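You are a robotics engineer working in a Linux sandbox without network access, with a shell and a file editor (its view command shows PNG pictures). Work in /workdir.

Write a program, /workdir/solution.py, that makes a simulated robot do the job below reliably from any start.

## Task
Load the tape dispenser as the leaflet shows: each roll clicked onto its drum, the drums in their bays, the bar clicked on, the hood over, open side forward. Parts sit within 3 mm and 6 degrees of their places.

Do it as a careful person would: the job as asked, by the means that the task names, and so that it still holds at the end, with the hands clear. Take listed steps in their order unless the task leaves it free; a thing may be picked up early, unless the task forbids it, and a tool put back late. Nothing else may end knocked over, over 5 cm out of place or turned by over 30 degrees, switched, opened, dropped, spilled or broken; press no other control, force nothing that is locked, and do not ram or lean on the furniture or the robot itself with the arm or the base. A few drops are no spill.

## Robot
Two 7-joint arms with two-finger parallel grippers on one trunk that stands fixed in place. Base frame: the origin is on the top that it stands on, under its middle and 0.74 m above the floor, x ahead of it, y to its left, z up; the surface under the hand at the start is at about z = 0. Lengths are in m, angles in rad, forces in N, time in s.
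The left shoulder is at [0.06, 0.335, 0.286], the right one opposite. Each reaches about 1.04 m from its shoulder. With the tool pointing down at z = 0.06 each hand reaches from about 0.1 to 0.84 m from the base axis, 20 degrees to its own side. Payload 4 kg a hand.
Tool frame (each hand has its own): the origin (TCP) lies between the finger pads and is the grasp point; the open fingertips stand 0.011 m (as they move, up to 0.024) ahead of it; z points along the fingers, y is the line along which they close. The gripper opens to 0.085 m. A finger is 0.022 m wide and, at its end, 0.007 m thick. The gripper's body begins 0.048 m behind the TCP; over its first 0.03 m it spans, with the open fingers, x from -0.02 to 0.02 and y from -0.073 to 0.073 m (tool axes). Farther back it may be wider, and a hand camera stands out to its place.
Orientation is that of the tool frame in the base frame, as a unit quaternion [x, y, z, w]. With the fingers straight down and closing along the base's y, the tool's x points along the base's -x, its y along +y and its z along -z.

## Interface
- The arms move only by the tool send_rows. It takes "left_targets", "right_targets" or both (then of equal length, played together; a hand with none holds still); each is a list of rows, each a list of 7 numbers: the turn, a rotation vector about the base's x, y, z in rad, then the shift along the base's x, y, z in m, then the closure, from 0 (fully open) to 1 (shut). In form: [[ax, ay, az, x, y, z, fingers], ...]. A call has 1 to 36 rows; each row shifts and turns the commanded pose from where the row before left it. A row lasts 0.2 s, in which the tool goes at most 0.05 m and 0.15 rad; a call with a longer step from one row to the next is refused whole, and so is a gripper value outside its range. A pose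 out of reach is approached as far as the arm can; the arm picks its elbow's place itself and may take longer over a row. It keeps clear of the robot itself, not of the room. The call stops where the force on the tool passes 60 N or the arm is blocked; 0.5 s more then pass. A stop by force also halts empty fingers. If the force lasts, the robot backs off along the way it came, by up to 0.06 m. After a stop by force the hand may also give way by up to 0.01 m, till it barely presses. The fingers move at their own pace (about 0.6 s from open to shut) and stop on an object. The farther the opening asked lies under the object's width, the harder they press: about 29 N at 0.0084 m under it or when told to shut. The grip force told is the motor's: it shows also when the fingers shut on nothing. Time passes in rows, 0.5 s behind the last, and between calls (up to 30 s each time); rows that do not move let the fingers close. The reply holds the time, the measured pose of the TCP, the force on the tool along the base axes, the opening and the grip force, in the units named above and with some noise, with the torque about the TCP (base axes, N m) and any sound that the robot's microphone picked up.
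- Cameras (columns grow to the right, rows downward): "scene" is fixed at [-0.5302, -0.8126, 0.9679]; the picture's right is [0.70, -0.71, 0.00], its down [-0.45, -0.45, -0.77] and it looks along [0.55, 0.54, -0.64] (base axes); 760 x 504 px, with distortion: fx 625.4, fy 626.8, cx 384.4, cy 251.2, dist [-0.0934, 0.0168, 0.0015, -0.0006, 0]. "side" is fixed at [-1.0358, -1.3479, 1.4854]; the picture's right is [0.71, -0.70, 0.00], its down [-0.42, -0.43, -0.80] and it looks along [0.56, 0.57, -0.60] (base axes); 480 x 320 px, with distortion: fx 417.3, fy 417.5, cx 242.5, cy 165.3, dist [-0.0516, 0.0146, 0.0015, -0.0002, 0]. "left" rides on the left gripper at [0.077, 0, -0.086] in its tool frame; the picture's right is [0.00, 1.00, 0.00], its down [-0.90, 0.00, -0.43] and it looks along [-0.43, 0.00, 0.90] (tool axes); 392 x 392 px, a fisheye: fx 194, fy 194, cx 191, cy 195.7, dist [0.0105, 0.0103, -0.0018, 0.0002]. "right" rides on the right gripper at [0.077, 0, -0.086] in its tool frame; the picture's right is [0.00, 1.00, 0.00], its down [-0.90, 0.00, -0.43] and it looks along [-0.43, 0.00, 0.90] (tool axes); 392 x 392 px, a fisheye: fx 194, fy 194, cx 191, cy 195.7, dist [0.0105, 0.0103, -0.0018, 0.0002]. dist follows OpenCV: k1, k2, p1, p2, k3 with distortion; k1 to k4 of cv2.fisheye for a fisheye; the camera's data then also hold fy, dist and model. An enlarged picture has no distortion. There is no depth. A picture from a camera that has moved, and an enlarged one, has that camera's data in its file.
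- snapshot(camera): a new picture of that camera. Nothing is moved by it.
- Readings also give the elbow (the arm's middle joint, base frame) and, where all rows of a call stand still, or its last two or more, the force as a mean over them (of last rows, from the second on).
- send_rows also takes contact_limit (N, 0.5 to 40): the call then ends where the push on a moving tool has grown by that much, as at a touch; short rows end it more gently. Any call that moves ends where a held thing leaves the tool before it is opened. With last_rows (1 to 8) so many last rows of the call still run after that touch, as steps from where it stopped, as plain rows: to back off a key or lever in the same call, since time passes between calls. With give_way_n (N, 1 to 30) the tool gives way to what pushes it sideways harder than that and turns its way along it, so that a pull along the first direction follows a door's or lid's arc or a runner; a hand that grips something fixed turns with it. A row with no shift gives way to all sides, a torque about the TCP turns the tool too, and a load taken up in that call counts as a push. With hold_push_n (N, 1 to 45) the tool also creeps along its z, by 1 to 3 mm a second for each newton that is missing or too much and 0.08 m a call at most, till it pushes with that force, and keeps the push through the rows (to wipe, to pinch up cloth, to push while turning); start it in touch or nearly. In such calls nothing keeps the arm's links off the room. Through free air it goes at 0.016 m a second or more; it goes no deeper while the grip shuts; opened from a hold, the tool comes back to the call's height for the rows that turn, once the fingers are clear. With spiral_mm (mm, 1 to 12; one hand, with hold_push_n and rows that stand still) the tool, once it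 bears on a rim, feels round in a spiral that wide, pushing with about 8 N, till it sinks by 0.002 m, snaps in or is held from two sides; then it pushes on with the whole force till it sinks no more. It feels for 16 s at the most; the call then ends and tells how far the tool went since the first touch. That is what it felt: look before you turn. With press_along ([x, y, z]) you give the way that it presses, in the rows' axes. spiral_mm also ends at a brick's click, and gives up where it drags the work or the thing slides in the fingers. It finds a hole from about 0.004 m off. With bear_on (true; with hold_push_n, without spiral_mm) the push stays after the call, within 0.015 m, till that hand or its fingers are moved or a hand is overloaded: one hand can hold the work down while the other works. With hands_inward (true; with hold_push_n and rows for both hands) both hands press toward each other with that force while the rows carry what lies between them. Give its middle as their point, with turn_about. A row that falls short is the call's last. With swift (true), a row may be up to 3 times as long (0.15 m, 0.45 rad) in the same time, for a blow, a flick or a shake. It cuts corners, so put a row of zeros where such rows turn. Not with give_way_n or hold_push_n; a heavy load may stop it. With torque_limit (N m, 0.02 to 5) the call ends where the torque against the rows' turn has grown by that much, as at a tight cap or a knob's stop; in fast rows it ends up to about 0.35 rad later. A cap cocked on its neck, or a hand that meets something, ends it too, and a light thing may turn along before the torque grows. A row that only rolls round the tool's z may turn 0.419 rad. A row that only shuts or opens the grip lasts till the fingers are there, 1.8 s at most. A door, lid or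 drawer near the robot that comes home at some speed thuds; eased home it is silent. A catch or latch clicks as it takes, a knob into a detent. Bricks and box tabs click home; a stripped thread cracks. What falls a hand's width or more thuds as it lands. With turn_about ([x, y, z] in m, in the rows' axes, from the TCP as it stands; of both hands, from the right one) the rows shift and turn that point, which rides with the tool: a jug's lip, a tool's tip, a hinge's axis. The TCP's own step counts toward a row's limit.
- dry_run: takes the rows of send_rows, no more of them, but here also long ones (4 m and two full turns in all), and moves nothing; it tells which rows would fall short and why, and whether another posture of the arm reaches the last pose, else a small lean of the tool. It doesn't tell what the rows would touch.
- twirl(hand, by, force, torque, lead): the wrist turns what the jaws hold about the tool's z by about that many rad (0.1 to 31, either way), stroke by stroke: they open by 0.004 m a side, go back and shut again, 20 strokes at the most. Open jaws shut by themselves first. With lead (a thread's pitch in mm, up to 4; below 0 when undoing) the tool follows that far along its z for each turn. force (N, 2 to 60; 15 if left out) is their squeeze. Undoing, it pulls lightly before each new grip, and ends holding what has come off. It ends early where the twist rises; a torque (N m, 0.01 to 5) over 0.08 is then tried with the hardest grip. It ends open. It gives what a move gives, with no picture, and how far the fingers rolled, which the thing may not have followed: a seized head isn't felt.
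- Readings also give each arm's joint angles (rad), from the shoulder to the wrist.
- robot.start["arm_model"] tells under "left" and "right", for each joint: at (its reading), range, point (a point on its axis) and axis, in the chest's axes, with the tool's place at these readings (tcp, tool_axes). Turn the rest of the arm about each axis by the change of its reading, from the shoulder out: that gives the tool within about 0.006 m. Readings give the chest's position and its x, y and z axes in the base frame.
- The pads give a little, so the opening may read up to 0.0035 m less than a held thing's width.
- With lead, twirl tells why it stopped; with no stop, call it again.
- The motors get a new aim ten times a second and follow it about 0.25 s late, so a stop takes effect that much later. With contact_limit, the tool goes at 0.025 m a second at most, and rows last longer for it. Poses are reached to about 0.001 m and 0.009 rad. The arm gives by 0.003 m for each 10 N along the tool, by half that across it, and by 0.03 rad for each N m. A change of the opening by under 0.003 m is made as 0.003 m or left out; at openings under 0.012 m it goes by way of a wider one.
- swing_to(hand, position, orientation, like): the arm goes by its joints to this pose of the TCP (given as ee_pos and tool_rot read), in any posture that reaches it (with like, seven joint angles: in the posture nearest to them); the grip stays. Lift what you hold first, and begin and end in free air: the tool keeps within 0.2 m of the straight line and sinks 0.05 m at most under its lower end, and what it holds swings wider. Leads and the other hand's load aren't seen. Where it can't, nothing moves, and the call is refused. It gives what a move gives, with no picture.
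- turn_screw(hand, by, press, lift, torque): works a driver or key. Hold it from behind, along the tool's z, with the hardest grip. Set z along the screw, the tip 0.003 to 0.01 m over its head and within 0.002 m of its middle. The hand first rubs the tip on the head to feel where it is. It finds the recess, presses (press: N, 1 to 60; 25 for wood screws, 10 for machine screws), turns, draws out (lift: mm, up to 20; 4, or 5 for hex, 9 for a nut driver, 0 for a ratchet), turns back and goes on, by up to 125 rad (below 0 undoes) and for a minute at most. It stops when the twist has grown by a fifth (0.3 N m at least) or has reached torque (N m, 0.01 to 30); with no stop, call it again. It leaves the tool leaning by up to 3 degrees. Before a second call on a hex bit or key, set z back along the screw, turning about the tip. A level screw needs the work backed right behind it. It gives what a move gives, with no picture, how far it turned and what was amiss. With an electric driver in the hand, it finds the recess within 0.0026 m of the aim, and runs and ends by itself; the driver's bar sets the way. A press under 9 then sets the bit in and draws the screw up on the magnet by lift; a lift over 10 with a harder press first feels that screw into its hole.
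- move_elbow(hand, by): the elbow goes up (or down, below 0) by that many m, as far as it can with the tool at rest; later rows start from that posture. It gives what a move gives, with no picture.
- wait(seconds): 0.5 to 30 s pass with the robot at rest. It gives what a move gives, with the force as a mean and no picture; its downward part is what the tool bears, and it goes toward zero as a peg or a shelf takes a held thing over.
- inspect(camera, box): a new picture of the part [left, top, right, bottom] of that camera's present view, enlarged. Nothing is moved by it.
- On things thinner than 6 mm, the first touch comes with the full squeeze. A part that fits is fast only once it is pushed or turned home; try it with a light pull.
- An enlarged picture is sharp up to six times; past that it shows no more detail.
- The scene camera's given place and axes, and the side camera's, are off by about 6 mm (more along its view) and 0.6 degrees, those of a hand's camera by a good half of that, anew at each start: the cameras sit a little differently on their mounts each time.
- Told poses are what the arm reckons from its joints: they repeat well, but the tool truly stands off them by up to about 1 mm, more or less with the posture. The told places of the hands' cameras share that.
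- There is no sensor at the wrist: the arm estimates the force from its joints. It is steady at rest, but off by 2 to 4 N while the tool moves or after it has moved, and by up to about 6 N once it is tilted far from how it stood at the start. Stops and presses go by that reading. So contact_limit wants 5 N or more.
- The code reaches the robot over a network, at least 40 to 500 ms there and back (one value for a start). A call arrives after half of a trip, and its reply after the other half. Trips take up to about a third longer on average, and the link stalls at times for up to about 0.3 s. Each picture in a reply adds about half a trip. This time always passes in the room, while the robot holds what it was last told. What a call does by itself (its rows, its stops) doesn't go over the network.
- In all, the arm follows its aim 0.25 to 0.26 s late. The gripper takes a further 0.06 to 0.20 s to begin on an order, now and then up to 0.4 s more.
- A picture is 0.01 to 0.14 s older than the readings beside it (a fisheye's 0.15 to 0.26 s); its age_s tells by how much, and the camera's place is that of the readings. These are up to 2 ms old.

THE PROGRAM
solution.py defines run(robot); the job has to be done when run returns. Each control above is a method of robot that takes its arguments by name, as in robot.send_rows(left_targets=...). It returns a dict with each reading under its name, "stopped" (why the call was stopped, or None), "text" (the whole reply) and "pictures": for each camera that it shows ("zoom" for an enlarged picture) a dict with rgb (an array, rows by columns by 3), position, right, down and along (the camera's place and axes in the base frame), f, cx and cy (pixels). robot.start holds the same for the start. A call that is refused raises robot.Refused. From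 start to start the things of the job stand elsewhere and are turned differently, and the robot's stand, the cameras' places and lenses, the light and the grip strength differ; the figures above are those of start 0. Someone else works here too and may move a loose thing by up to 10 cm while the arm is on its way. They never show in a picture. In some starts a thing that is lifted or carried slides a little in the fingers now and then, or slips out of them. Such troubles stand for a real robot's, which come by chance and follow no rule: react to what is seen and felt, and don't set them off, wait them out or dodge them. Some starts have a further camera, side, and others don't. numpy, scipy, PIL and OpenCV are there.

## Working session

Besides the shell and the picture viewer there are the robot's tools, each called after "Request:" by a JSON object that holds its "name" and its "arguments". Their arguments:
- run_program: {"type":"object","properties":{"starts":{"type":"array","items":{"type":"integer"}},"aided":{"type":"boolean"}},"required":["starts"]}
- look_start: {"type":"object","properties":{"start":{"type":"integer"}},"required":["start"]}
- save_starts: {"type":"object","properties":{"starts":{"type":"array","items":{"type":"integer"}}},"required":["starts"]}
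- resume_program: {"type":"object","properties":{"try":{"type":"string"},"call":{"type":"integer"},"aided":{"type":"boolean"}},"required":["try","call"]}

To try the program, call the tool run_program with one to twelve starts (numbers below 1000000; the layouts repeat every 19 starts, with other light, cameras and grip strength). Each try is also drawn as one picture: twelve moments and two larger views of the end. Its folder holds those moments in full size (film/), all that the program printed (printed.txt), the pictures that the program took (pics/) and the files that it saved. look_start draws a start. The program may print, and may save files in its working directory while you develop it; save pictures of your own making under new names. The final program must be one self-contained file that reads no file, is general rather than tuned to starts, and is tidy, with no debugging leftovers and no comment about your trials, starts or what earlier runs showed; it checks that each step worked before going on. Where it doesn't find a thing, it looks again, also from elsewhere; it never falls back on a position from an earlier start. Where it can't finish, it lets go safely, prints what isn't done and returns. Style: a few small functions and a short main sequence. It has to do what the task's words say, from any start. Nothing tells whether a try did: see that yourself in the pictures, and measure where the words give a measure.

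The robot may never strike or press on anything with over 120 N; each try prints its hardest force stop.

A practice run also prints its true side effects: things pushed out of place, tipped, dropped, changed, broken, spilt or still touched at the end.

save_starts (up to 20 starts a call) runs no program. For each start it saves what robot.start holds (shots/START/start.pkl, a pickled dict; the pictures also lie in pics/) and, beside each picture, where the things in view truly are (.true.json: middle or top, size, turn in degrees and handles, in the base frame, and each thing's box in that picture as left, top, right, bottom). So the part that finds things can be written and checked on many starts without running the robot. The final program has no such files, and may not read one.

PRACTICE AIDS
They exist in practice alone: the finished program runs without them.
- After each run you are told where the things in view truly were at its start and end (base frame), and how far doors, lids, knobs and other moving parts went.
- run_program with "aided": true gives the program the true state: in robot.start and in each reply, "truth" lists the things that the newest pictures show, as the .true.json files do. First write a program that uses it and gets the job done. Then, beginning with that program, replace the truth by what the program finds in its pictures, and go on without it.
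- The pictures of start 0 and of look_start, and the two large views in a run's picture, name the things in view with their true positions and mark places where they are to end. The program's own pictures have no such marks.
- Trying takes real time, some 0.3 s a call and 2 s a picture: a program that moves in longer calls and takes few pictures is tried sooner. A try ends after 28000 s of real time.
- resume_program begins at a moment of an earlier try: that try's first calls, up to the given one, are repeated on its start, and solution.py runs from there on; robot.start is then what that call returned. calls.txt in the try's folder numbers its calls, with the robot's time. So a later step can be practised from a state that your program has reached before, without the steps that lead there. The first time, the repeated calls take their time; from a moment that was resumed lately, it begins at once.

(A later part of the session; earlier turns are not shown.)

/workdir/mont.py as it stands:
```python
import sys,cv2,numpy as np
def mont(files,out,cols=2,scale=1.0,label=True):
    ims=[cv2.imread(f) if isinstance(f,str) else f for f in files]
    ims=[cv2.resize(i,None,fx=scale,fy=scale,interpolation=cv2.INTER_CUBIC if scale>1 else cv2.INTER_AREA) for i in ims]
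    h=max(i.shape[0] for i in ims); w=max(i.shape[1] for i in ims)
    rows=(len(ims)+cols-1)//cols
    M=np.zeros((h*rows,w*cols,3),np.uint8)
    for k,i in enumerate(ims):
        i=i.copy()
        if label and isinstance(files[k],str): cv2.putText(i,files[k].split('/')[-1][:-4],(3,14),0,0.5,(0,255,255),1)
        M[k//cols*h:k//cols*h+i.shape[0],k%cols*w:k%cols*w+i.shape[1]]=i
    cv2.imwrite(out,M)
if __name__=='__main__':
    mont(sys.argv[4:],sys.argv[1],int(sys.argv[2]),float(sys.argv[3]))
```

Request:
{"name": "run_program", "arguments": {"starts": [7,8,9,10,11,12], "aided": true}}

```text
start 7: the program ran to its end; ended at 794 s after 465 calls; force stops 0; side effects: none; picture: runs/023_start7/film.png
truly, at the start (base frame, m): bench tape dispenser middle [0.503, 0.004, 0.042], turned 176.0 degrees; yellow drum middle [0.895, -0.035, 0.023], turned 172.0 degrees; red drum middle [0.783, -0.283, 0.025], turned -163.0 degrees; blue drum middle [0.612, 0.19, 0.031], turned -158.0 degrees; clear dust hood middle [0.181, 0.148, 0.068], turned 117.0 degrees; narrow tape roll middle [0.924, 0.185, 0.006], turned 50.0 degrees; medium tape roll middle [0.736, 0.251, 0.012], turned 100.0 degrees; wide tape roll middle [0.011, 0.123, 0.018], turned -154.0 degrees; tape rest bar middle [0.319, 0.084, 0.006], turned -104.0 degrees; leaflet middle [0.459, -0.248, 0.133], turned -173.0 degrees
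truly, at the end (base frame, m): bench tape dispenser middle [0.503, 0.004, 0.042], turned 176.0 degrees; yellow drum middle [0.562, -0.016, 0.07], turned 85.0 degrees; red drum middle [0.514, -0.013, 0.07], turned 86.0 degrees; blue drum middle [0.454, -0.008, 0.07], turned 86.0 degrees; clear dust hood middle [0.502, -0.012, 0.082], turned 176.0 degrees; narrow tape roll middle [0.562, -0.016, 0.07], turned -95.0 degrees; medium tape roll middle [0.514, -0.013, 0.07], turned 86.0 degrees; wide tape roll middle [0.454, -0.008, 0.07], turned -94.0 degrees; tape rest bar middle [0.508, 0.074, 0.058], turned 176.0 degrees; leaflet middle [0.459, -0.248, 0.133], turned -173.0 degrees; loading board middle [0.794, -0.02, 0.007], turned 172.0 degrees

start 8: the program ran to its end; ended at 1285 s after 637 calls; force stops 0; side effects: none; picture: runs/023_start8/film.png
truly, at the start (base frame, m): bench tape dispenser middle [0.321, -0.28, 0.042], turned 176.0 degrees; yellow drum middle [0.396, 0.127, 0.023], turned -90.0 degrees; red drum middle [0.397, 0.025, 0.029], turned -90.0 degrees; blue drum middle [0.397, -0.077, 0.035], turned -90.0 degrees; clear dust hood middle [0.369, -0.561, 0.068], turned -5.0 degrees; narrow tape roll middle [0.121, 0.1, 0.006], turned -51.0 degrees; medium tape roll middle [0.238, -0.073, 0.012], turned 120.0 degrees; wide tape roll middle [0.157, -0.468, 0.018], turned 29.0 degrees; tape rest bar middle [0.172, -0.734, 0.006], turned -130.0 degrees; loading board middle [0.397, 0.025, 0.007], turned -90.0 degrees; sealed tape carton middle [0.61, 0.23, 0.055], turned -84.0 degrees; leaflet middle [0.598, -0.307, 0.133], turned -89.0 degrees
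truly, at the end (base frame, m): bench tape dispenser middle [0.321, -0.28, 0.042], turned 176.0 degrees; yellow drum middle [0.379, -0.301, 0.07], turned -94.0 degrees; red drum middle [0.404, 0.013, 0.029], turned -106.0 degrees; blue drum middle [0.401, -0.089, 0.035], turned -87.0 degrees; clear dust hood middle [0.369, -0.561, 0.068], turned -5.0 degrees; narrow tape roll middle [0.379, -0.301, 0.07], turned 86.0 degrees; medium tape roll middle [0.404, 0.014, 0.03], turned 69.0 degrees; wide tape roll middle [0.157, -0.468, 0.018], turned 29.0 degrees; tape rest bar middle [0.172, -0.734, 0.006], turned -130.0 degrees; leaflet middle [0.602, -0.305, 0.133], turned -89.0 degrees
440 the 24 mm roll slipped out; trying again
470 the 24 mm roll isn't where it was; trying again
650 the fingers missed the 24 mm roll; trying again
801 the 24 mm roll can't be found; beginning the step anew
810 the red drum isn't where it was; trying again
940 the red drum can't be found; beginning the step anew

start 9: the program ran to its end; ended at 1017 s after 596 calls; force stops 1, the hardest at 60 N; side effects: none; picture: runs/023_start9/film.png
truly, at the start (base frame, m): bench tape dispenser middle [0.355, 0.132, 0.042], turned 179.0 degrees; yellow drum middle [0.355, 0.492, 0.023], turned -90.0 degrees; red drum middle [0.523, 0.401, 0.025], turned -57.0 degrees; blue drum middle [0.246, 0.343, 0.031], turned -116.0 degrees; clear dust hood middle [0.351, -0.086, 0.068], turned -91.0 degrees; narrow tape roll middle [0.128, 0.521, 0.006], turned -116.0 degrees; medium tape roll middle [0.094, 0.168, 0.012], turned 132.0 degrees; wide tape roll middle [0.126, -0.036, 0.018], turned 99.0 degrees; tape rest bar middle [0.253, -0.294, 0.006], turned -48.0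 degrees; leaflet middle [0.598, 0.071, 0.133], turned -90.0 degrees; loading board middle [0.355, 0.39, 0.007], turned -90.0 degrees; sealed tape carton middle [0.61, 0.63, 0.055], turned -84.0 degrees
truly, at the end (base frame, m): bench tape dispenser middle [0.355, 0.132, 0.042], turned 179.0 degrees; yellow drum middle [0.415, 0.115, 0.07], turned -91.0 degrees; red drum middle [0.366, 0.116, 0.07], turned 89.0 degrees; blue drum middle [0.306, 0.117, 0.07], turned 89.0 degrees; clear dust hood middle [0.356, 0.116, 0.082], turned 179.0 degrees; narrow tape roll middle [0.415, 0.115, 0.07], turned 89.0 degrees; medium tape roll middle [0.366, 0.116, 0.07], turned 89.0 degrees; wide tape roll middle [0.306, 0.117, 0.07], turned 89.0 degrees; tape rest bar middle [0.357, 0.202, 0.058], turned -1.0 degrees; leaflet middle [0.598, 0.071, 0.133], turned -90.0 degrees; loading board middle [0.354, 0.385, 0.007], turned -91.0 degrees
616 the blue drum slipped out; trying again

start 10: the program ran to its end; ended at 790 s after 438 calls; force stops 0; side effects: none; picture: runs/023_start10/film.png
truly, at the start (base frame, m): bench tape dispenser middle [0.245, 0.057, 0.042], turned -53.0 degrees; yellow drum middle [0.42, 0.48, 0.023], turned -89.0 degrees; red drum middle [0.421, 0.378, 0.029], turned -89.0 degrees; blue drum middle [0.422, 0.277, 0.035], turned -89.0 degrees; clear dust hood middle [0.36, -0.2, 0.068], turned 147.0 degrees; narrow tape roll middle [0.108, 0.448, 0.006], turned 174.0 degrees; medium tape roll middle [0.168, 0.317, 0.012], turned -86.0 degrees; wide tape roll middle [0.085, -0.195, 0.018], turned -143.0 degrees; tape rest bar middle [0.328, -0.372, 0.006], turned 26.0 degrees; leaflet middle [0.588, 0.115, 0.133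], turned -90.0 degrees; loading board middle [0.421, 0.378, 0.007], turned -89.0 degrees; sealed tape carton middle [0.61, 0.63, 0.055], turned -84.0 degrees
truly, at the end (base frame, m): bench tape dispenser middle [0.245, 0.057, 0.042], turned -53.0 degrees; yellow drum middle [0.221, 0.115, 0.07], turned -142.0 degrees; red drum middle [0.251, 0.076, 0.07], turned -143.0 degrees; blue drum middle [0.287, 0.028, 0.07], turned -142.0 degrees; clear dust hood middle [0.259, 0.066, 0.082], turned -53.0 degrees; narrow tape roll middle [0.221, 0.115, 0.07], turned 38.0 degrees; medium tape roll middle [0.251, 0.076, 0.07], turned 37.0 degrees; wide tape roll middle [0.287, 0.028, 0.07], turned -142.0 degrees; tape rest bar middle [0.19, 0.015, 0.058], turned -52.0 degrees; leaflet middle [0.588, 0.115, 0.133], turned -90.0 degrees; loading board middle [0.421, 0.379, 0.007], turned -89.0 degrees

start 11: the program ran to its end; ended at 970 s after 513 calls; force stops 0; side effects: none; picture: runs/023_start11/film.png
truly, at the start (base frame, m): bench tape dispenser middle [0.291, 0.298, 0.042], turned -88.0 degrees; yellow drum middle [0.361, 0.729, 0.023], turned -82.0 degrees; red drum middle [0.375, 0.628, 0.029], turned -82.0 degrees; blue drum middle [0.389, 0.527, 0.035], turned -82.0 degrees; clear dust hood middle [0.435, -0.03, 0.068], turned -13.0 degrees; narrow tape roll middle [0.105, 0.714, 0.006], turned -133.0 degrees; medium tape roll middle [0.158, 0.558, 0.012], turned 46.0 degrees; wide tape roll middle [0.213, 0.069, 0.018], turned 66.0 degrees; tape rest bar middle [0.172, -0.1, 0.006], turned 4.0 degrees; loading board middle [0.375, 0.628, 0.007], turned -82.0 degrees; sealed tape carton middle [0.61, 0.83, 0.055], turned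 -84.0 degrees; leaflet middle [0.588, 0.33, 0.133], turned -97.0 degrees
truly, at the end (base frame, m): bench tape dispenser middle [0.291, 0.298, 0.042], turned -88.0 degrees; yellow drum middle [0.304, 0.359, 0.07], turned -178.0 degrees; red drum middle [0.307, 0.311, 0.07], turned -177.0 degrees; blue drum middle [0.309, 0.251, 0.07], turned -178.0 degrees; clear dust hood middle [0.307, 0.299, 0.082], turned -88.0 degrees; narrow tape roll middle [0.304, 0.359, 0.07], turned -178.0 degrees; medium tape roll middle [0.307, 0.311, 0.07], turned -177.0 degrees; wide tape roll middle [0.309, 0.251, 0.07], turned -178.0 degrees; tape rest bar middle [0.221, 0.295, 0.058], turned -88.0 degrees; leaflet middle [0.588, 0.33, 0.133], turned -97.0 degrees; loading board middle [0.376, 0.628, 0.007], turned -82.0 degrees
295 no free way for the right arm; trying again
296 no free way for the right arm; trying again
297 no free way for the right arm; trying again
807 the hood can't be made out in the hand; trying again
811 the hood can't be made out in the hand; trying again
816 the hood can't be made out in the hand; trying again

start 12: the program ran to its end; ended at 1039 s after 488 calls; force stops 0; side effects: none; picture: runs/023_start12/film.png
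truly, at the start (base frame, m): bench tape dispenser middle [0.219, 0.088, 0.042], turned 173.0 degrees; yellow drum middle [0.364, 0.53, 0.023], turned -92.0 degrees; red drum middle [0.195, 0.55, 0.025], turned -99.0 degrees; blue drum middle [0.356, 0.326, 0.035], turned -92.0 degrees; clear dust hood middle [0.355, -0.144, 0.068], turned -86.0 degrees; narrow tape roll middle [0.213, 0.336, 0.006], turned -139.0 degrees; medium tape roll middle [0.022, 0.19, 0.012], turned -89.0 degrees; wide tape roll middle [0.224, -0.086, 0.018], turned -13.0 degrees; tape rest bar middle [0.211, -0.259, 0.006], turned 66.0 degrees; loading board middle [0.36, 0.428, 0.007], turned -92.0 degrees; leaflet middle [0.577, 0.182, 0.133], turned -95.0 degrees; sealed tape carton middle [0.61, 0.63, 0.055], turned -84.0 degrees
truly, at the end (base frame, m): bench tape dispenser middle [0.219, 0.088, 0.042], turned 173.0 degrees; yellow drum middle [0.277, 0.064, 0.07], turned 82.0 degrees; red drum middle [0.229, 0.071, 0.07], turned -97.0 degrees; blue drum middle [0.169, 0.078, 0.07], turned 83.0 degrees; clear dust hood middle [0.218, 0.071, 0.082], turned 173.0 degrees; narrow tape roll middle [0.277, 0.064, 0.07], turned -98.0 degrees; medium tape roll middle [0.229, 0.071, 0.07], turned 83.0 degrees; wide tape roll middle [0.169, 0.078, 0.07], turned -97.0 degrees; tape rest bar middle [0.228, 0.157, 0.058], turned -7.0 degrees; loading board middle [0.359, 0.428, 0.007], turned -92.0 degrees; leaflet middle [0.577, 0.182, 0.133], turned -95.0 degrees
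439 no free way for the left arm; trying again
530 no free way for the left arm; trying again
```

```bash
cd /workdir; awk '$1>395 && $1<660' runs/023_start8/log.txt | cut -c1-190 | head -150
```

```text
  396.0 locate_load 9.2 1.4
  396.0   fit#73 24 mm roll l1 share 0.69 d [ 0.6  -0.84 -0.98] 3.7deg err [-0.77  0.45  0.15] tilt 3.8/3 yaw -29.6/85.0 0.1s
  396.0   fit#74 24 mm roll l1 share 0.75 d [ 0.39 -0.58 -1.84] 3.8deg err [-0.98  0.71 -0.71] tilt 3.9/3 yaw -29.3/85.0 0.1s
  396.0   fit#75 red drum l1 share 0.20 d [ 2.51 -5.53 -0.73] 0.4deg err [-2.37  1.63 -0.14] tilt 0.2/0 yaw 45.1/-96.0 0.1s
  396.0   fit#76 red drum l1 share 0.82 d [ 4.67 -7.    0.74] 6.4deg err [-0.22  0.15  1.32] tilt 0.1/0 yaw 39.0/-96.0 0.1s
  399.1 sink off [ 0.74 -0.18 81.52] [0.02 0.01 0.03]
  406.4  -> sink True off [ 0.84 -0.18 -0.28] [0.14 0.01 0.04] F [0.5, 0.1, -1.2]
  406.4 locate_load 9.2 0.9
  406.4   fit#77 24 mm roll l1 share 0.72 d [-0.53  0.09 -0.01] 0.4deg err [-0.92  1.09 -0.88] tilt 0.4/0 yaw -35.9/78.0 0.1s
  406.4   fit#78 red drum l1 share 0.85 d [-0.1   0.15 -0.12] 0.1deg err [-0.32  0.3   1.2 ] tilt 0.1/0 yaw 39.1/-96.0 0.1s
  409.2 sink off [-0.45  0.55 16.28] [-0.07 -0.44  0.09]
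  411.7  -> sink True off [ 0.65 -0.95  0.68] [ 0.33 -0.24 -0.19] F [-0.6, 1.1, 2.5]
  412.7   width left 8.8/17.4 -> 12.8/0.1
  415.4   fit#79 24 mm roll l1 share 0.50 d [ 0.17 -1.56  0.69] 1.5deg err [ -1.13   0.71 -11.11] tilt 1.6/11 yaw -35.7/76.0 0.1s
  415.4   fit#80 24 mm roll l1 share 0.92 d [ 0.59 -0.41 10.96] 11.5deg err [-0.72  1.86 -0.84] tilt 11.6/11 yaw -35.4/76.0 0.1s
  415.4   offsets 24 mm roll 0.7 -3.0 11.5
  415.4 pick 24 mm roll
  418.5 travel left [ 0.66  0.53  0.    1.54 -0.06  1.04 -2.1 ] [0.44 0.01 0.19] 3deg
  422.8   fit#81 24 mm roll l1 share 0.94 d [-0.51 -2.37  0.67] 0.7deg err [-1.22 -0.51 -0.17] tilt 11.0/11 yaw -35.6/76.0 0.1s
  424.9   fit#82 24 mm roll l1 share 0.91 d [-0.03 -0.89  0.24] 0.2deg err [-1.25 -1.39  0.07] tilt 11.0/11 yaw -35.7/76.0 0.1s
  427.5   hold off [-0.27  0.3   0.22] [ 0.68  0.72  0.02  1.7  -0.1   0.69 -2.05]
  431.4   width left 9.2/3.1 -> 13.6/0.3
  436.6 put 24 mm roll left
  436.6 travel left [ 0.54  0.51  0.    1.71 -0.31  0.83 -1.81] [0.44 0.02 0.16] 15deg
  440.4 locate_load 7.6 0.1
  440.4   fit#83 24 mm roll l1 share 0.28 d [-0.34 -5.16 10.02] 17.9deg err [-100.65  -51.93  129.31] tilt 17.5/18 yaw -33.2/72.0 0.1s
  440.4   fit#84 24 mm roll l1 share 0.42 d [-0.15 -0.01 -4.44] 35.9deg err [-100.46  -46.77  114.84] tilt 35.6/18 yaw -30.5/72.0 0.1s
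  440.4 PRINT the 24 mm roll slipped out; trying again
  441.7 find 24 mm roll
  441.7 travel left [ 0.91  0.38  0.    1.5  -0.    1.27 -1.53] [ 0.34 -0.03  0.27] 0deg
  444.4 travel left [ 1.43  0.85  0.    1.1   0.44  1.78 -0.72] [ 0.25 -0.09  0.21] 42deg
  451.6 travel left [-0.14  0.63 -0.01  1.64 -0.73  1.25 -2.59] [0.51 0.19 0.2 ] 42deg
  459.6   cands [(0.391, 0.48, -0.15), (0.276, 0.48, -0.22), (0.209, 0.54, -0.21), (0.199, 0.56, -0.27)] 0.4s
  459.6 study 24 mm roll [ 0.49 -0.15  0.05]
  459.6   fit#85 24 mm roll r1 share 0.64 d [ 0.27 -4.22 -1.38] 26.6deg err [  -8.07 -218.16   17.82] tilt 63.6/18 yaw 90.8/72.0 0.1s
  459.6   fit#86 24 mm roll* r1 share 0.54 d [-2.97  0.07 -1.44] 26.2deg err [ -11.31 -213.87   17.76] tilt 64.0/18 yaw 90.9/72.0 0.1s
  459.6   fit#87 24 mm roll* r1 share 0.20 d [ 16.69 -11.42   6.46] 10.6deg err [   8.35 -225.36   25.66] tilt 94.6/18 yaw 103.5/72.0 0.1s
  459.6  -> study True
  459.6   offsets 24 mm roll 194.7 -1.4 63.5
  459.6 pick 24 mm roll
  462.5 travel right [ 0.39  0.76  0.    1.17 -0.11  1.52 -0.35] [ 0.5  -0.11  0.19] 19deg
  470.3   fit#88 24 mm roll r1 share 0.07 d [-0.89  1.52  0.23] 0.3deg err [  -8.96 -216.64   18.05] tilt 63.3/18 yaw 90.8/72.0 0.1s
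  470.3   fit#89 24 mm roll r1 share 0.10 d [10.58  8.01 -3.45] 5.0deg err [   2.51 -210.15   14.36] tilt 59.0/18 yaw 88.8/72.0 0.1s
  470.3   fit#90 24 mm roll r1 share 0.09 d [-4.78  5.95  0.82] 21.9deg err [ -12.84 -212.21   18.64] tilt 82.2/18 yaw 79.6/72.0 0.1s
  470.3 PRINT the 24 mm roll isn't where it was; trying again
  470.3 find 24 mm roll
  470.3 study 24 mm roll [ 0.49 -0.15  0.04]
  470.3   fit#91 24 mm roll r1 share 0.10 d [-3.67  1.77 -0.54] 8.5deg err [ -11.73 -216.39   17.27] tilt 72.0/18 yaw 90.6/72.0 0.1s
  470.3   fit#92 24 mm roll* r1 share 0.11 d [ 1.72  0.5  -2.2 ] 1.9deg err [  -6.35 -217.66   15.61] tilt 65.5/18 yaw 90.6/72.0 0.1s
  470.3   fit#93 24 mm roll* r1 share 0.10 d [ 8.47  5.67 -1.28] 8.0deg err [   0.4  -212.49   16.54] tilt 56.2/18 yaw 93.5/72.0 0.1s
  470.3 travel right [-0.2   0.21 -0.01  2.21 -1.09  0.79 -0.97] [ 0.45 -0.21  0.23] 42deg
  475.4   fit#94 24 mm roll r2 share 0.11 d [ -8.17   4.04 -11.58] 11.0deg err [ -16.24 -214.12    6.24] tilt 60.5/18 yaw 81.0/72.0 0.1s
  475.4   fit#95 24 mm roll* r2 share 0.32 d [ -3.57  -6.   -13.69] 4.0deg err [ -11.64 -224.16    4.12] tilt 67.6/18 yaw 90.8/72.0 0.1s
  475.4   fit#96 24 mm roll* r2 share 0.12 d [10.82  9.99  2.31] 3.4deg err [   2.76 -208.17   20.13] tilt 64.0/18 yaw 87.7/72.0 0.1s
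  475.4  -> study False
  475.4 travel right [ 0.12 -0.01 -0.    2.12 -0.42  0.83 -0.53] [ 0.38 -0.2   0.26] 22deg
  479.5 travel left [ 0.6   0.75 -0.    0.92 -0.36  1.33 -2.41] [ 0.53 -0.12  0.28] 22deg
  482.9 travel right [1.2  0.28 0.   2.03 0.89 1.03 1.5 ] [ 0.38 -0.08  0.25] 42deg
  494.2   cands [(0.305, 0.48, -0.16), (0.258, 0.75, -0.24), (0.241, 0.48, -0.35), (0.231, 0.63, -0.36)] 0.3s
  494.2 study 24 mm roll [ 0.49 -0.16  0.05]
  494.2   fit#97 24 mm roll r1 share 0.22 d [ 9.85 15.63  8.36] 10.2deg err [   1.76 -205.71   27.56] tilt 90.1/18 yaw 84.2/72.0 0.1s
  494.2   fit#98 24 mm roll* r1 share 0.22 d [ 7.15  3.69 10.12] 10.4deg err [  -0.95 -217.65   29.32] tilt 94.2/18 yaw 84.3/72.0 0.1s
  494.2   fit#99 24 mm roll* r1 share 0.24 d [-0.38  6.59  6.21] 17.9deg err [  -8.48 -214.75   25.41] tilt 74.2/18 yaw 85.4/72.0 0.1s
  494.2 travel left [ 0.96  0.92  0.    0.66 -0.    1.56 -1.59] [ 0.43 -0.2   0.23] 0deg
  506.0   fit#100 24 mm roll l2 share 0.44 d [16.69  5.55  2.72] 2.9deg err [   8.59 -215.79   21.92] tilt 89.2/18 yaw 91.1/72.0 0.2s
  506.0   fit#101 24 mm roll* l2 share 0.42 d [4.7  0.1  9.73] 2.9deg err [  -3.4  -221.25   28.93] tilt 89.3/18 yaw 91.1/72.0 0.1s
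  506.0   fit#102 24 mm roll* l2 share 0.45 d [16.78  3.43 -1.68] 2.9deg err [   8.69 -217.91   17.52] tilt 89.3/18 yaw 91.1/72.0 0.1s
  506.0 travel right [-0.29  0.52 -0.    1.77 -0.67  1.31  0.03] [ 0.45 -0.25  0.22] 42deg
  516.5   fit#103 24 mm roll r3 share 0.20 d [6.26 6.86 8.44] 11.7deg err [  -1.83 -214.48   27.64] tilt 89.1/18 yaw 82.3/72.0 0.2s
  516.5   fit#104 24 mm roll* r3 share 0.25 d [ 6.45 -2.67  8.57] 5.2deg err [  -1.64 -224.01   27.77] tilt 89.7/18 yaw 88.7/72.0 0.2s
  516.5   fit#105 24 mm roll* r3 share 0.22 d [11.68  6.09  1.96] 9.0deg err [   3.58 -215.25   21.16] tilt 92.6/18 yaw 85.5/72.0 0.2s
  516.5  -> study False
  516.5 study 24 mm roll [ 0.76 -0.23  0.05]
  516.5 travel right [-0.05  0.3  -0.    1.6  -0.19  0.9   0.74] [ 0.59 -0.31  0.3 ] 22deg
  520.8   fit#106 24 mm roll r1 share 0.05 d [-1.27 -2.32 -0.97] 10.3deg err [ 252.9  -294.22   18.23] tilt 89.4/18 yaw 138.4/72.0 0.1s
  520.8   fit#107 24 mm roll* r1 share 0.04 d [4.13 0.33 1.43] 1.3deg err [ 258.3  -291.58   20.63] tilt 91.2/18 yaw 148.2/72.0 0.1s
  520.8   fit#108 24 mm roll* r1 share 0.03 d [1.6  0.07 0.5 ] 1.3deg err [ 255.76 -291.84   19.7 ] tilt 89.3/18 yaw 147.6/72.0 0.1s
  520.8 travel right [-0.45  0.49 -0.    1.56 -0.81  1.17  0.06] [ 0.59 -0.36  0.28] 42deg
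  524.5   fit#109 24 mm roll r2 share 0.02 d [9.63 8.14 8.55] 10.8deg err [ 263.8  -283.77   27.75] tilt 88.4/18 yaw 138.0/72.0 0.2s
  524.5   fit#110 24 mm roll* r2 share 0.12 d [-1.65 -3.05 -5.23] 21.8deg err [ 252.51 -294.96   13.97] tilt 93.2/18 yaw 127.1/72.0 0.1s
  524.5   fit#111 24 mm roll* r2 share 0.11 d [3.52 6.8  4.32] 32.4deg err [ 257.69 -285.11   23.52] tilt 88.7/18 yaw 116.4/72.0 0.1s
  524.5  -> study False
  524.5 study 24 mm roll [ 0.5  -0.35  0.05]
  524.5   fit#112 24 mm roll r1 share 0.09 d [-3.05  5.72  8.65] 27.1deg err [  -7.15 -407.62   27.85] tilt 63.8/18 yaw 87.5/72.0 0.1s
  524.5   fit#113 24 mm roll* r1 share 0.12 d [3.4  4.52 3.41] 21.5deg err [  -0.69 -408.82   22.61] tilt 68.6/18 yaw 91.7/72.0 0.1s
  524.5   fit#114 24 mm roll* r1 share 0.40 d [ 3.66  0.06 -1.59] 17.6deg err [  -0.43 -413.28   17.61] tilt 107.3/18 yaw 91.1/72.0 0.1s
  524.5 travel left [ 1.1   0.87  0.    0.85  0.02  1.03 -1.77] [ 0.4  -0.34  0.22] 22deg
  530.1   fit#115 24 mm roll l2 share 0.42 d [ 8.64  1.92 12.93] 11.0deg err [   4.54 -411.42   32.13] tilt 79.4/18 yaw 91.1/72.0 0.1s
  530.1   fit#116 24 mm roll* l2 share 0.39 d [10.84  3.53  0.96] 10.9deg err [   6.75 -409.81   20.16] tilt 79.4/18 yaw 91.2/72.0 0.1s
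  530.1   fit#117 24 mm roll* l2 share 0.45 d [ 13.19  -3.01 -10.87] 10.9deg err [   9.09 -416.36    8.33] tilt 79.4/18 yaw 91.2/72.0 0.1s
  530.1  -> study False
  530.1 travel left [-1.56  0.98 -0.    0.48 -0.39  1.06 -0.12] [0.17 1.17 0.33] 42deg
  543.4 travel left [-1.16  0.97  0.01  0.68  0.47  0.91  1.57] [0.29 1.14 0.27] 42deg
  551.5 travel left [-0.89  0.67  0.01  1.25  0.73  0.83  2.34] [0.37 0.97 0.28] 42deg
  555.4 travel left [-2.    0.59 -0.01  1.77 -0.87  1.05  2.03] [0.07 0.82 0.18] 42deg
  563.5 travel right [1.4  1.06 0.01 0.53 0.3  0.87 1.51] [0.28 0.52 0.25] 42deg
  575.4 travel left [-0.48  0.67  0.    1.06  0.18  1.76  2.37] [0.45 0.59 0.28] 22deg
  583.3 travel right [ 0.56  0.84 -0.    1.05 -0.69  1.53  0.35] [0.42 0.13 0.24] 42deg
  588.3   cands [(0.239, 0.16, -0.7), (0.22, 0.5, -0.46), (0.199, 0.6, -0.42), (0.178, 0.49, -0.14)] 5.2s
  588.3 study 24 mm roll [ 0.17 -0.71  0.05]
  588.3 travel right [-1.16  0.16 -0.    1.96 -0.    1.02 -0.73] [ 0.2  -0.64  0.23] 0deg
  600.8   fit#118 24 mm roll r1 share 0.46 d [19.22  1.12  2.19] 2.7deg err [-309.01 -771.07   21.39] tilt 88.9/18 yaw 49.3/72.0 0.1s
  600.8   fit#119 24 mm roll* r1 share 0.64 d [ 5.24 -4.01  0.33] 3.2deg err [-322.99 -776.2    19.53] tilt 88.3/18 yaw 49.7/72.0 0.1s
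  600.8   fit#120 24 mm roll* r1 share 0.79 d [ 24.81 -21.12   2.78] 5.4deg err [-303.42 -793.31   21.98] tilt 85.3/18 yaw 49.6/72.0 0.1s
  600.8 travel right [-2.07  0.39 -0.    2.   -0.85  1.08 -1.68] [ 0.08 -0.73  0.22] 42deg
  605.2   fit#121 24 mm roll r2 share 0.30 d [19.51 -1.82 -4.58] 6.1deg err [-308.72 -774.01   14.62] tilt 84.5/18 yaw 49.6/72.0 0.1s
  605.2   fit#122 24 mm roll* r2 share 0.39 d [ 7.72 -0.83  5.9 ] 3.2deg err [-320.51 -773.02   25.1 ] tilt 88.3/18 yaw 49.7/72.0 0.1s
  605.2   fit#123 24 mm roll* r2 share 0.14 d [ 12.56 -23.52   2.43] 9.7deg err [-315.67 -795.72   21.63] tilt 98.4/18 yaw 51.8/72.0 0.1s
  605.2  -> study False
  605.2 study 24 mm roll [ 0.51 -0.46  0.05]
  605.2 travel right [-0.59  0.59 -0.    1.38 -0.41  1.23 -2.43] [ 0.55 -0.52  0.23] 22deg
  611.8   fit#124 24 mm roll r1 share 0.84 d [ 0.24 -7.95  0.49] 9.8deg err [  11.21 -528.77   19.69] tilt 81.4/18 yaw 90.9/72.0 0.1s
  611.8   fit#125 24 mm roll* r1 share 0.69 d [ 0.18 -0.08  0.06] 9.8deg err [  11.15 -520.9    19.26] tilt 81.4/18 yaw 90.9/72.0 0.1s
  611.8   fit#126 24 mm roll* r1 share 0.76 d [ 0.66 -6.82 -2.4 ] 9.8deg err [  11.63 -527.64   16.8 ] tilt 81.4/18 yaw 90.9/72.0 0.1s
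  611.8 travel right [ 0.23  0.43  0.    1.75  0.39  1.15 -1.06] [ 0.46 -0.35  0.2 ] 22deg
  618.4   fit#127 24 mm roll r2 share 0.48 d [ 1.63 -5.41 -9.01] 9.8deg err [  12.61 -526.23   10.19] tilt 81.4/18 yaw 90.9/72.0 0.1s
  618.4   fit#128 24 mm roll* r2 share 0.42 d [ 2.79  4.47 -6.02] 8.9deg err [  13.76 -516.35   13.18] tilt 83.8/18 yaw 92.5/72.0 0.1s
  618.4   fit#129 24 mm roll* r2 share 0.40 d [-0.63 -2.84  5.72] 9.8deg err [  10.34 -523.66   24.92] tilt 81.4/18 yaw 90.9/72.0 0.1s
  618.4  -> study True
  618.4   offsets 24 mm roll 492.6 -9.0 81.4
  618.4 pick 24 mm roll
  618.4 travel right [-0.4   0.26 -0.02  2.39  0.93 -0.3  -0.6 ] [ 0.5  -0.42  0.18] 41deg
  626.9   fit#130 24 mm roll r1 share 0.72 d [-8.35  0.17 -0.4 ] 4.6deg err [   4.26 -526.06    9.79] tilt 86.0/18 yaw 91.0/72.0 0.1s
  626.9   fit#131 24 mm roll r1 share 0.73 d [-8.33  0.8  -0.89] 4.7deg err [   4.28 -525.42    9.3 ] tilt 86.2/18 yaw 91.0/72.0 0.0s
  626.9   fit#132 24 mm roll r1 share 0.73 d [-8.33  0.74 -0.94] 4.7deg err [   4.28 -525.49    9.25] tilt 86.2/18 yaw 91.0/72.0 0.0s
  629.0   fit#133 24 mm roll r1 share 0.66 d [-0.79  0.06 -0.07] 0.8deg err [   3.47 -526.      9.72] tilt 85.2/18 yaw 91.0/72.0 0.0s
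  629.0   fit#134 24 mm roll r1 share 0.29 d [ 1.04 -0.03  0.31] 1.4deg err [   5.3  -526.09   10.1 ] tilt 84.6/18 yaw 90.9/72.0 0.0s
  629.0   fit#135 24 mm roll r1 share 0.69 d [-0.79  0.23 -0.13] 0.9deg err [   3.47 -525.83    9.66] tilt 85.2/18 yaw 90.9/72.0 0.0s
  631.6   hold off [-0.33 -0.09 -0.43] [-0.2   0.69  0.22  2.48  0.52 -0.72 -0.17]
  650.2 PRINT the fingers missed the 24 mm roll; trying again
  653.0 find 24 mm roll
  653.0 study 24 mm roll [ 0.5  -0.46  0.04]
  653.0 travel right [-0.23  0.29 -0.    1.81 -0.    1.04 -0.4 ] [ 0.44 -0.42  0.22] 0deg
  658.6   fit#136 24 mm roll r1 share 0.70 d [1.25 2.3  0.43] 1.6deg err [   4.72 -523.69   10.16] tilt 86.8/18 yaw 90.9/72.0 0.1s
  658.6   fit#137 24 mm roll* r1 share 0.78 d [13.43  1.67 -2.1 ] 1.6deg err [  16.9  -524.33    7.62] tilt 86.8/18 yaw 90.9/72.0 0.1s
  658.6   fit#138 24 mm roll* r1 share 0.66 d [-10.72   2.41  -0.33] 1.6deg err [  -7.26 -523.59    9.4 ] tilt 86.8/18 yaw 90.9/72.0 0.1s
  658.6 travel right [-0.89  0.56 -0.    1.66 -0.7   1.3  -0.79] [ 0.47 -0.52  0.22] 42deg
```

```bash
cd /workdir; cat /tmp/s_seed1.txt | sed 's/yellow/Y/g; s/red/R/g; s/blue/B/g; s/ | /|/g' | cut -c1-300 | grep -E '!!|FAIL|down'; wc -l /tmp/s_seed1.txt
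```

```text
11 OK 72s|12 L0 v0 pl0|+Y L0 > R80 !!no free way for the right arm > L35 v5|24 L0 v0 pl0|+R L0 > R80 v15|36 L0 v0 pl0|+B L0 > R46 v5|bar R30 v30 pr0|hood L0 v0
19 /tmp/s_seed1.txt
```

```bash
cd /workdir; python3 mont.py view/a.png 4 0.7 runs/023_start8/f0{75,77,79,80,82,83,84,85}.jpg; awk '$1>370 && $1<400' runs/023_start8/log.txt | cut -c1-190; grep -n . runs/023_start8/calls.txt | awk -F'[ :]+' '1' | sed -n '255,285p' | cut -c1-160
```

```text
  371.9   width left 8.4/17.6 -> 13.6/0.0
  374.3   width left 8.4/16.3 -> 13.6/0.1
  377.2   width left 9.2/0.8 -> 13.2/0.1
  380.0   width left 8.4/17.1 -> 13.6/0.1
  385.6   width left 8.4/17.7 -> 13.6/0.1
  391.0 put 24 mm roll left
  391.0 travel left [ 0.93  0.47 -0.    1.8   0.3   0.75 -1.15] [ 0.39 -0.02  0.16] 15deg
  396.0 locate_load 9.2 1.4
  396.0   fit#73 24 mm roll l1 share 0.69 d [ 0.6  -0.84 -0.98] 3.7deg err [-0.77  0.45  0.15] tilt 3.8/3 yaw -29.6/85.0 0.1s
  396.0   fit#74 24 mm roll l1 share 0.75 d [ 0.39 -0.58 -1.84] 3.8deg err [-0.98  0.71 -0.71] tilt 3.9/3 yaw -29.3/85.0 0.1s
  396.0   fit#75 red drum l1 share 0.20 d [ 2.51 -5.53 -0.73] 0.4deg err [-2.37  1.63 -0.14] tilt 0.2/0 yaw 45.1/-96.0 0.1s
  396.0   fit#76 red drum l1 share 0.82 d [ 4.67 -7.    0.74] 6.4deg err [-0.22  0.15  1.32] tilt 0.1/0 yaw 39.0/-96.0 0.1s
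  399.1 sink off [ 0.74 -0.18 81.52] [0.02 0.01 0.03]
255:255 444.5 s snapshot
256:256 448.4 s swing_to
257:257 451.6 s swing_to
258:258 451.7 s snapshot
259:259 456.5 s swing_to
260:260 459.6 s swing_to
261:261 459.7 s snapshot
262:262 460.2 s inspect
263:263 462.5 s send_rows
264:264 466.0 s swing_to
265:265 469.5 s swing_to
266:266 470.3 s send_rows
267:267 470.4 s inspect
268:268 470.8 s inspect
269:269 475.4 s swing_to
270:270 475.5 s inspect
271:271 479.5 s swing_to
272:272 479.6 s snapshot
273:273 482.9 s swing_to
274:274 483.0 s snapshot
275:275 486.8 s swing_to
276:276 490.5 s swing_to
277:277 494.2 s swing_to
278:278 494.3 s snapshot
279:279 494.8 s inspect
280:280 499.3 s swing_to
281:281 502.6 s swing_to
282:282 506.0 s swing_to
283:283 506.1 s inspect
284:284 510.7 s swing_to
285:285 513.7 s swing_to
```

View /workdir/view/a.png

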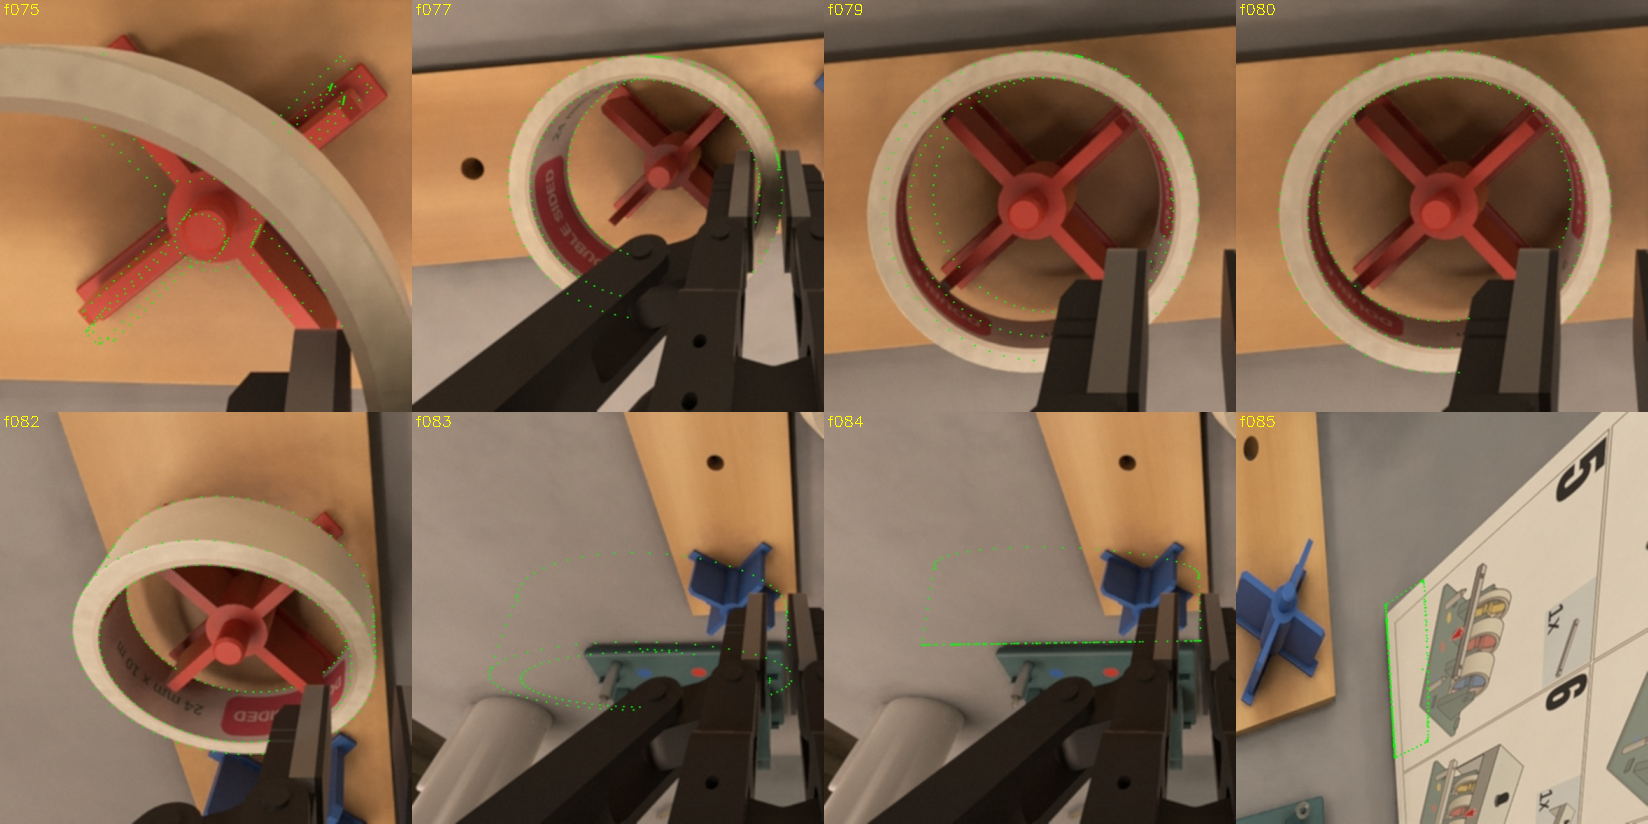

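```bash
cd /workdir; awk '$1>800' runs/023_start8/log.txt | grep -vE 'fit#|travel' | cut -c1-150 | head -50; echo; awk '$1>585 && $1<760' runs/023_start9/log.txt | cut -c1-170 | head -70
```

```text
  801.4  -> study False
  801.4 PRINT the 24 mm roll can't be found; beginning the step anew
  801.4   offsets red drum 9.3 0.3 0.1
  801.4   offsets red drum 110.1 0.3 0.1
  801.4   offsets red drum 110.1 0.3 0.1
  801.4 pick red drum
  809.9 PRINT the red drum isn't where it was; trying again
  809.9 find red drum
  809.9 study red drum [0.4  0.02 0.03]
  820.2  -> study False
  836.9   cands [(0.122, 0.5, 0.03), (0.114, 0.48, 0.09), (0.04, 0.31, -0.21), (0.028, 0.37, -0.23)] 0.7s
  836.9 study red drum [0.51 0.06 0.03]
  842.1  -> study False
  842.1 study red drum [0.49 0.06 0.03]
  842.1  -> study False
  842.1 study red drum [ 0.34 -0.22  0.03]
  849.8  -> study False
  904.3   cands [(0.118, 0.5, 0.02), (0.117, 0.47, 0.05), (0.102, 0.5, 0.09), (0.098, 0.5, 0.05)] 7.7s
  904.3 study red drum [0.49 0.04 0.03]
  922.6  -> study False
  922.6 study red drum [0.49 0.07 0.03]
  931.7  -> study False
  931.7 study red drum [0.5  0.06 0.03]
  940.1  -> study False
  940.1 PRINT the red drum can't be found; beginning the step anew
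  940.1 find red drum
  996.3   cands [(0.125, 0.5, 0.02), (0.111, 0.47, 0.05), (0.104, 0.5, 0.09), (0.104, 0.5, 0.05)] 6.3s
  996.3 study red drum [0.49 0.04 0.03]
 1013.1  -> study False
 1013.1 study red drum [0.49 0.07 0.03]
 1022.0  -> study False
 1022.0 study red drum [0.5  0.06 0.03]
 1030.3  -> study False
 1030.3 PRINT the red drum can't be found; beginning the step anew
 1030.3 find red drum
 1084.0   cands [(0.115, 0.5, 0.02), (0.109, 0.47, 0.05), (0.102, 0.5, 0.05), (0.036, 0.37, -0.21)] 6.6s
 1084.0 study red drum [0.49 0.04 0.03]
 1100.8  -> study False
 1100.8 study red drum [0.49 0.07 0.03]
 1109.7  -> study False
 1109.7 study red drum [0.5  0.06 0.03]
 1118.0  -> study True
 1118.0   offsets red drum 111.4 -4.0 18.2
 1118.0   offsets red drum 122.3 -4.0 18.2
 1118.0   offsets red drum 111.4 -4.0 18.2
 1118.0 pick red drum
 1133.0   hold off [ 0.53  0.16 -0.04] [ 0.61  0.89 -0.03  1.29 -0.16  0.94 -0.23]
 1134.2   width right 28.0/0.1 -> 10.0/34.5
 1138.1 put red drum right
 1142.3 locate_load 10.0 35.4

  585.6 sink off [ 0.82  0.04 23.26] [-0.12  0.13  0.32]
  588.2  -> sink True off [-0.28 -0.36 -0.14] [-0.37  0.05  0.32] F [1.6, -1.5, 0.7]
  589.2   width right 20.4/42.7 -> 34.3/0.0
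  592.1   fit#103 loaded red drum r1 share 0.61 d [-0.58  0.44  0.18] 0.7deg err [ 0.82 -0.08  1.02] tilt 90.1/90 yaw 88.5/88.0 0.1s
  592.1   fit#104 loaded red drum r1 share 0.64 d [-0.6   0.54  0.43] 1.5deg err [0.8  0.01 1.27] tilt 90.1/90 yaw 88.5/88.0 0.1s
  592.1   fit#105 loaded red drum r1 share 0.63 d [-0.57  0.5   0.34] 1.6deg err [ 0.83 -0.02  1.18] tilt 90.2/90 yaw 88.4/88.0 0.1s
  592.1   fit#106 loaded red drum r1 share 0.62 d [-0.59  0.54  0.42] 1.5deg err [0.81 0.01 1.27] tilt 90.1/90 yaw 88.4/88.0 0.1s
  592.1   offsets loaded red drum 0.7 0.2 0.3
  592.1   offsets blue drum 123.2 -4.9 0.4
  592.1   offsets blue drum 118.1 -4.5 0.4
  592.1   offsets blue drum 183.2 -4.1 0.4
  592.1   offsets blue drum 183.2 -4.1 0.4
  592.1 pick blue drum
  596.9 travel left [-0.09  0.07 -0.    2.19  0.    1.15  0.01] [0.25 0.35 0.21] 15deg
  606.9   fit#107 blue drum l1 share 0.90 d [-0.1  -3.13  1.72] 0.4deg err [ 0.18 -0.84  0.88] tilt 0.5/0 yaw 19.6/-116.0 0.1s
  608.9   fit#108 blue drum l1 share 0.88 d [0.31 0.57 0.18] 0.2deg err [ 0.5  -0.27  1.06] tilt 0.3/0 yaw 19.5/-116.0 0.1s
  611.3   hold off [ 0.27  0.11 -0.53] [-0.1   0.4  -0.02  2.39  0.    0.61  0.  ]
  612.5   width left 27.2/0.1 -> 9.9/42.5
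  615.7    ! send_rows stopped in row 7 (left hand): the held thing left the tool; the commanded pose is now the   
  615.7 PRINT the blue drum slipped out; trying again
  615.7 find blue drum
  615.7 travel left [0.29 0.06 0.   1.96 0.15 1.48 0.26] [0.27 0.32 0.28] 22deg
  618.5 travel left [-0.89  0.46 -0.    1.74 -0.33  1.61 -0.85] [0.3  0.47 0.25] 42deg
  623.2 travel right [1.56 0.35 0.04 1.9  0.96 0.37 1.93] [0.18 0.24 0.25] 42deg
  633.4   cands [(0.092, 0.27, 0.33), (0.053, 0.27, 0.4), (0.051, 0.21, 0.35), (0.041, 0.35, 0.2)] 0.8s
  633.4 study blue drum [0.24 0.34 0.03]
  633.4   fit#109 blue drum r2 share 0.12 d [  6.76 -11.14   1.58] 6.8deg err [ 9.13 -9.69  1.68] tilt 94.9/18 yaw -117.4/-122.0 0.1s
  633.4  -> study False
  633.4 study blue drum [0.27 0.37 0.03]
  633.4   fit#110 blue drum r2 share 0.14 d [-3.81 -4.6  15.64] 15.4deg err [33.87 28.12 15.74] tilt 97.1/18 yaw 5.2/-122.0 0.1s
  633.4  -> study False
  633.4 study blue drum [0.24 0.34 0.03]
  633.4   fit#111 blue drum r2 share 0.09 d [-10.25  10.03  14.87] 6.5deg err [-6.36  5.46 14.97] tilt 101.8/18 yaw 41.9/-122.0 0.1s
  633.4  -> study False
  633.4 travel left [-0.37  0.25  0.    1.69  0.34  1.4  -0.39] [0.34 0.55 0.29] 22deg
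  642.9 travel right [1.22 0.85 0.   0.64 0.07 1.27 1.88] [0.33 0.36 0.3 ] 22deg
  649.2 travel left [0.86 0.64 0.   1.31 0.36 1.84 0.96] [0.38 0.12 0.28] 42deg
  662.3 travel left [ 2.13 -0.05  0.    2.34  0.79  1.17  1.73] [0.14 0.08 0.27] 42deg
  669.4  -> travel dq [-0.26  0.   -0.25 -0.01 -0.   -0.02  0.01]
  669.4 travel right [-0.59  0.2  -0.    2.06 -0.51  1.46  0.22] [ 0.3  -0.31  0.27] 42deg
  676.5 travel left [1.17 0.1  0.   1.4  0.05 1.26 0.67] [ 0.25 -0.1   0.44] 22deg
  681.1 travel right [-1.58  0.82 -0.    1.25 -0.34  1.73  2.15] [ 0.16 -0.73  0.19] 42deg
  688.9   cands [(0.162, 0.25, 0.33), (0.12, 0.25, 0.37), (0.03, 0.35, -0.83), (0.03, 0.4, -0.83)] 9.3s
  688.9 study blue drum [0.24 0.34 0.03]
  688.9 travel left [0.42 0.02 0.   2.21 0.35 1.16 1.28] [0.28 0.34 0.23] 22deg
  702.1  -> travel dq [ 0.27 -0.01  0.28  0.01 -0.   -0.01  0.01]
  702.1   fit#112 blue drum l1 share 0.80 d [-2.26  1.81  0.79] 3.9deg err [ 0.53 -0.32  0.73] tilt 18.6/18 yaw -78.2/-122.0 0.1s
  702.1  -> study True
  702.1   offsets blue drum 192.9 -2.5 18.3
  702.1 pick blue drum
  704.3   width left 0.0/31.2 -> 27.9/0.0
  704.3 travel left [-0.25  0.04  0.    2.23 -0.09  1.16  0.37] [0.23 0.35 0.21] 17deg
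  708.5   fit#113 blue drum l1 share 0.82 d [-0.07 -0.3  -0.25] 0.3deg err [ 0.45 -0.62  0.47] tilt 18.7/18 yaw -78.3/-122.0 0.1s
  710.7   fit#114 blue drum l1 share 0.85 d [ 0.34  0.74 -0.63] 0.1deg err [ 0.8   0.11 -0.16] tilt 18.7/18 yaw -78.3/-122.0 0.1s
  713.3   hold off [ 0.73 -0.17 -0.14] [-0.12  0.39  0.16  2.45 -0.23  0.59  0.55]
  714.5   width left 27.9/0.1 -> 9.9/42.5
  718.2 put blue drum left
  718.2 travel left [-0.43  0.59 -0.    1.57  0.08  1.49  0.14] [0.36 0.5  0.19] 30deg
  722.3 locate_load 9.9 43.0
  722.3   fit#115 blue drum l1 share 0.86 d [-0.27  0.39  0.47] 0.6deg err [-0.58  0.12  1.08] tilt 0.8/1 yaw -59.4/-105.0 0.1s
  722.3   fit#116 board l1 share 0.62 d [-1.15 -1.24  0.97] 0.5deg err [1.14 4.67 0.62] tilt 0.8/0 yaw 90.3/-90.0 0.1s
  722.3   fit#117 board l1 share 0.78 d [-1.62 -5.56 -0.04] 0.2deg err [ 0.67  0.36 -0.39] tilt 0.4/0 yaw 90.1/-90.0 0.1s
  725.3 sink off [ 0.64  0.39 92.32] [0.22 0.17 0.11]
  733.1  -> sink True off [ 0.24  0.09 -0.98] [-0.12 -0.01  0.08] F [-1.2, 0.6, -1.1]
  733.1 locate_load 9.9 43.4
  733.1   fit#118 blue drum l1 share 0.84 d [-0.42  0.03 -0.72] 1.9deg err [-0.86 -0.5   1.46] tilt 0.1/0 yaw -61.6/-107.0 0.1s
  733.1   fit#119 board l1 share 0.94 d [-0.75 -0.19 -0.03] 0.0deg err [-0.08  0.16 -0.42] tilt 0.3/0 yaw 90.1/-90.0 0.1s
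  735.9 sink off [ 0.74 -0.22 15.65] [-0.13 -0.1  -0.34]
  738.3    ! send_rows stopped in row 7 (left hand): the force on the tool changed by as much as was asked; the c  
  738.3  -> sink True off [0.04 0.58 1.95] [-0.09  0.05  0.36] F [-1.4, -0.2, 0.5]
```

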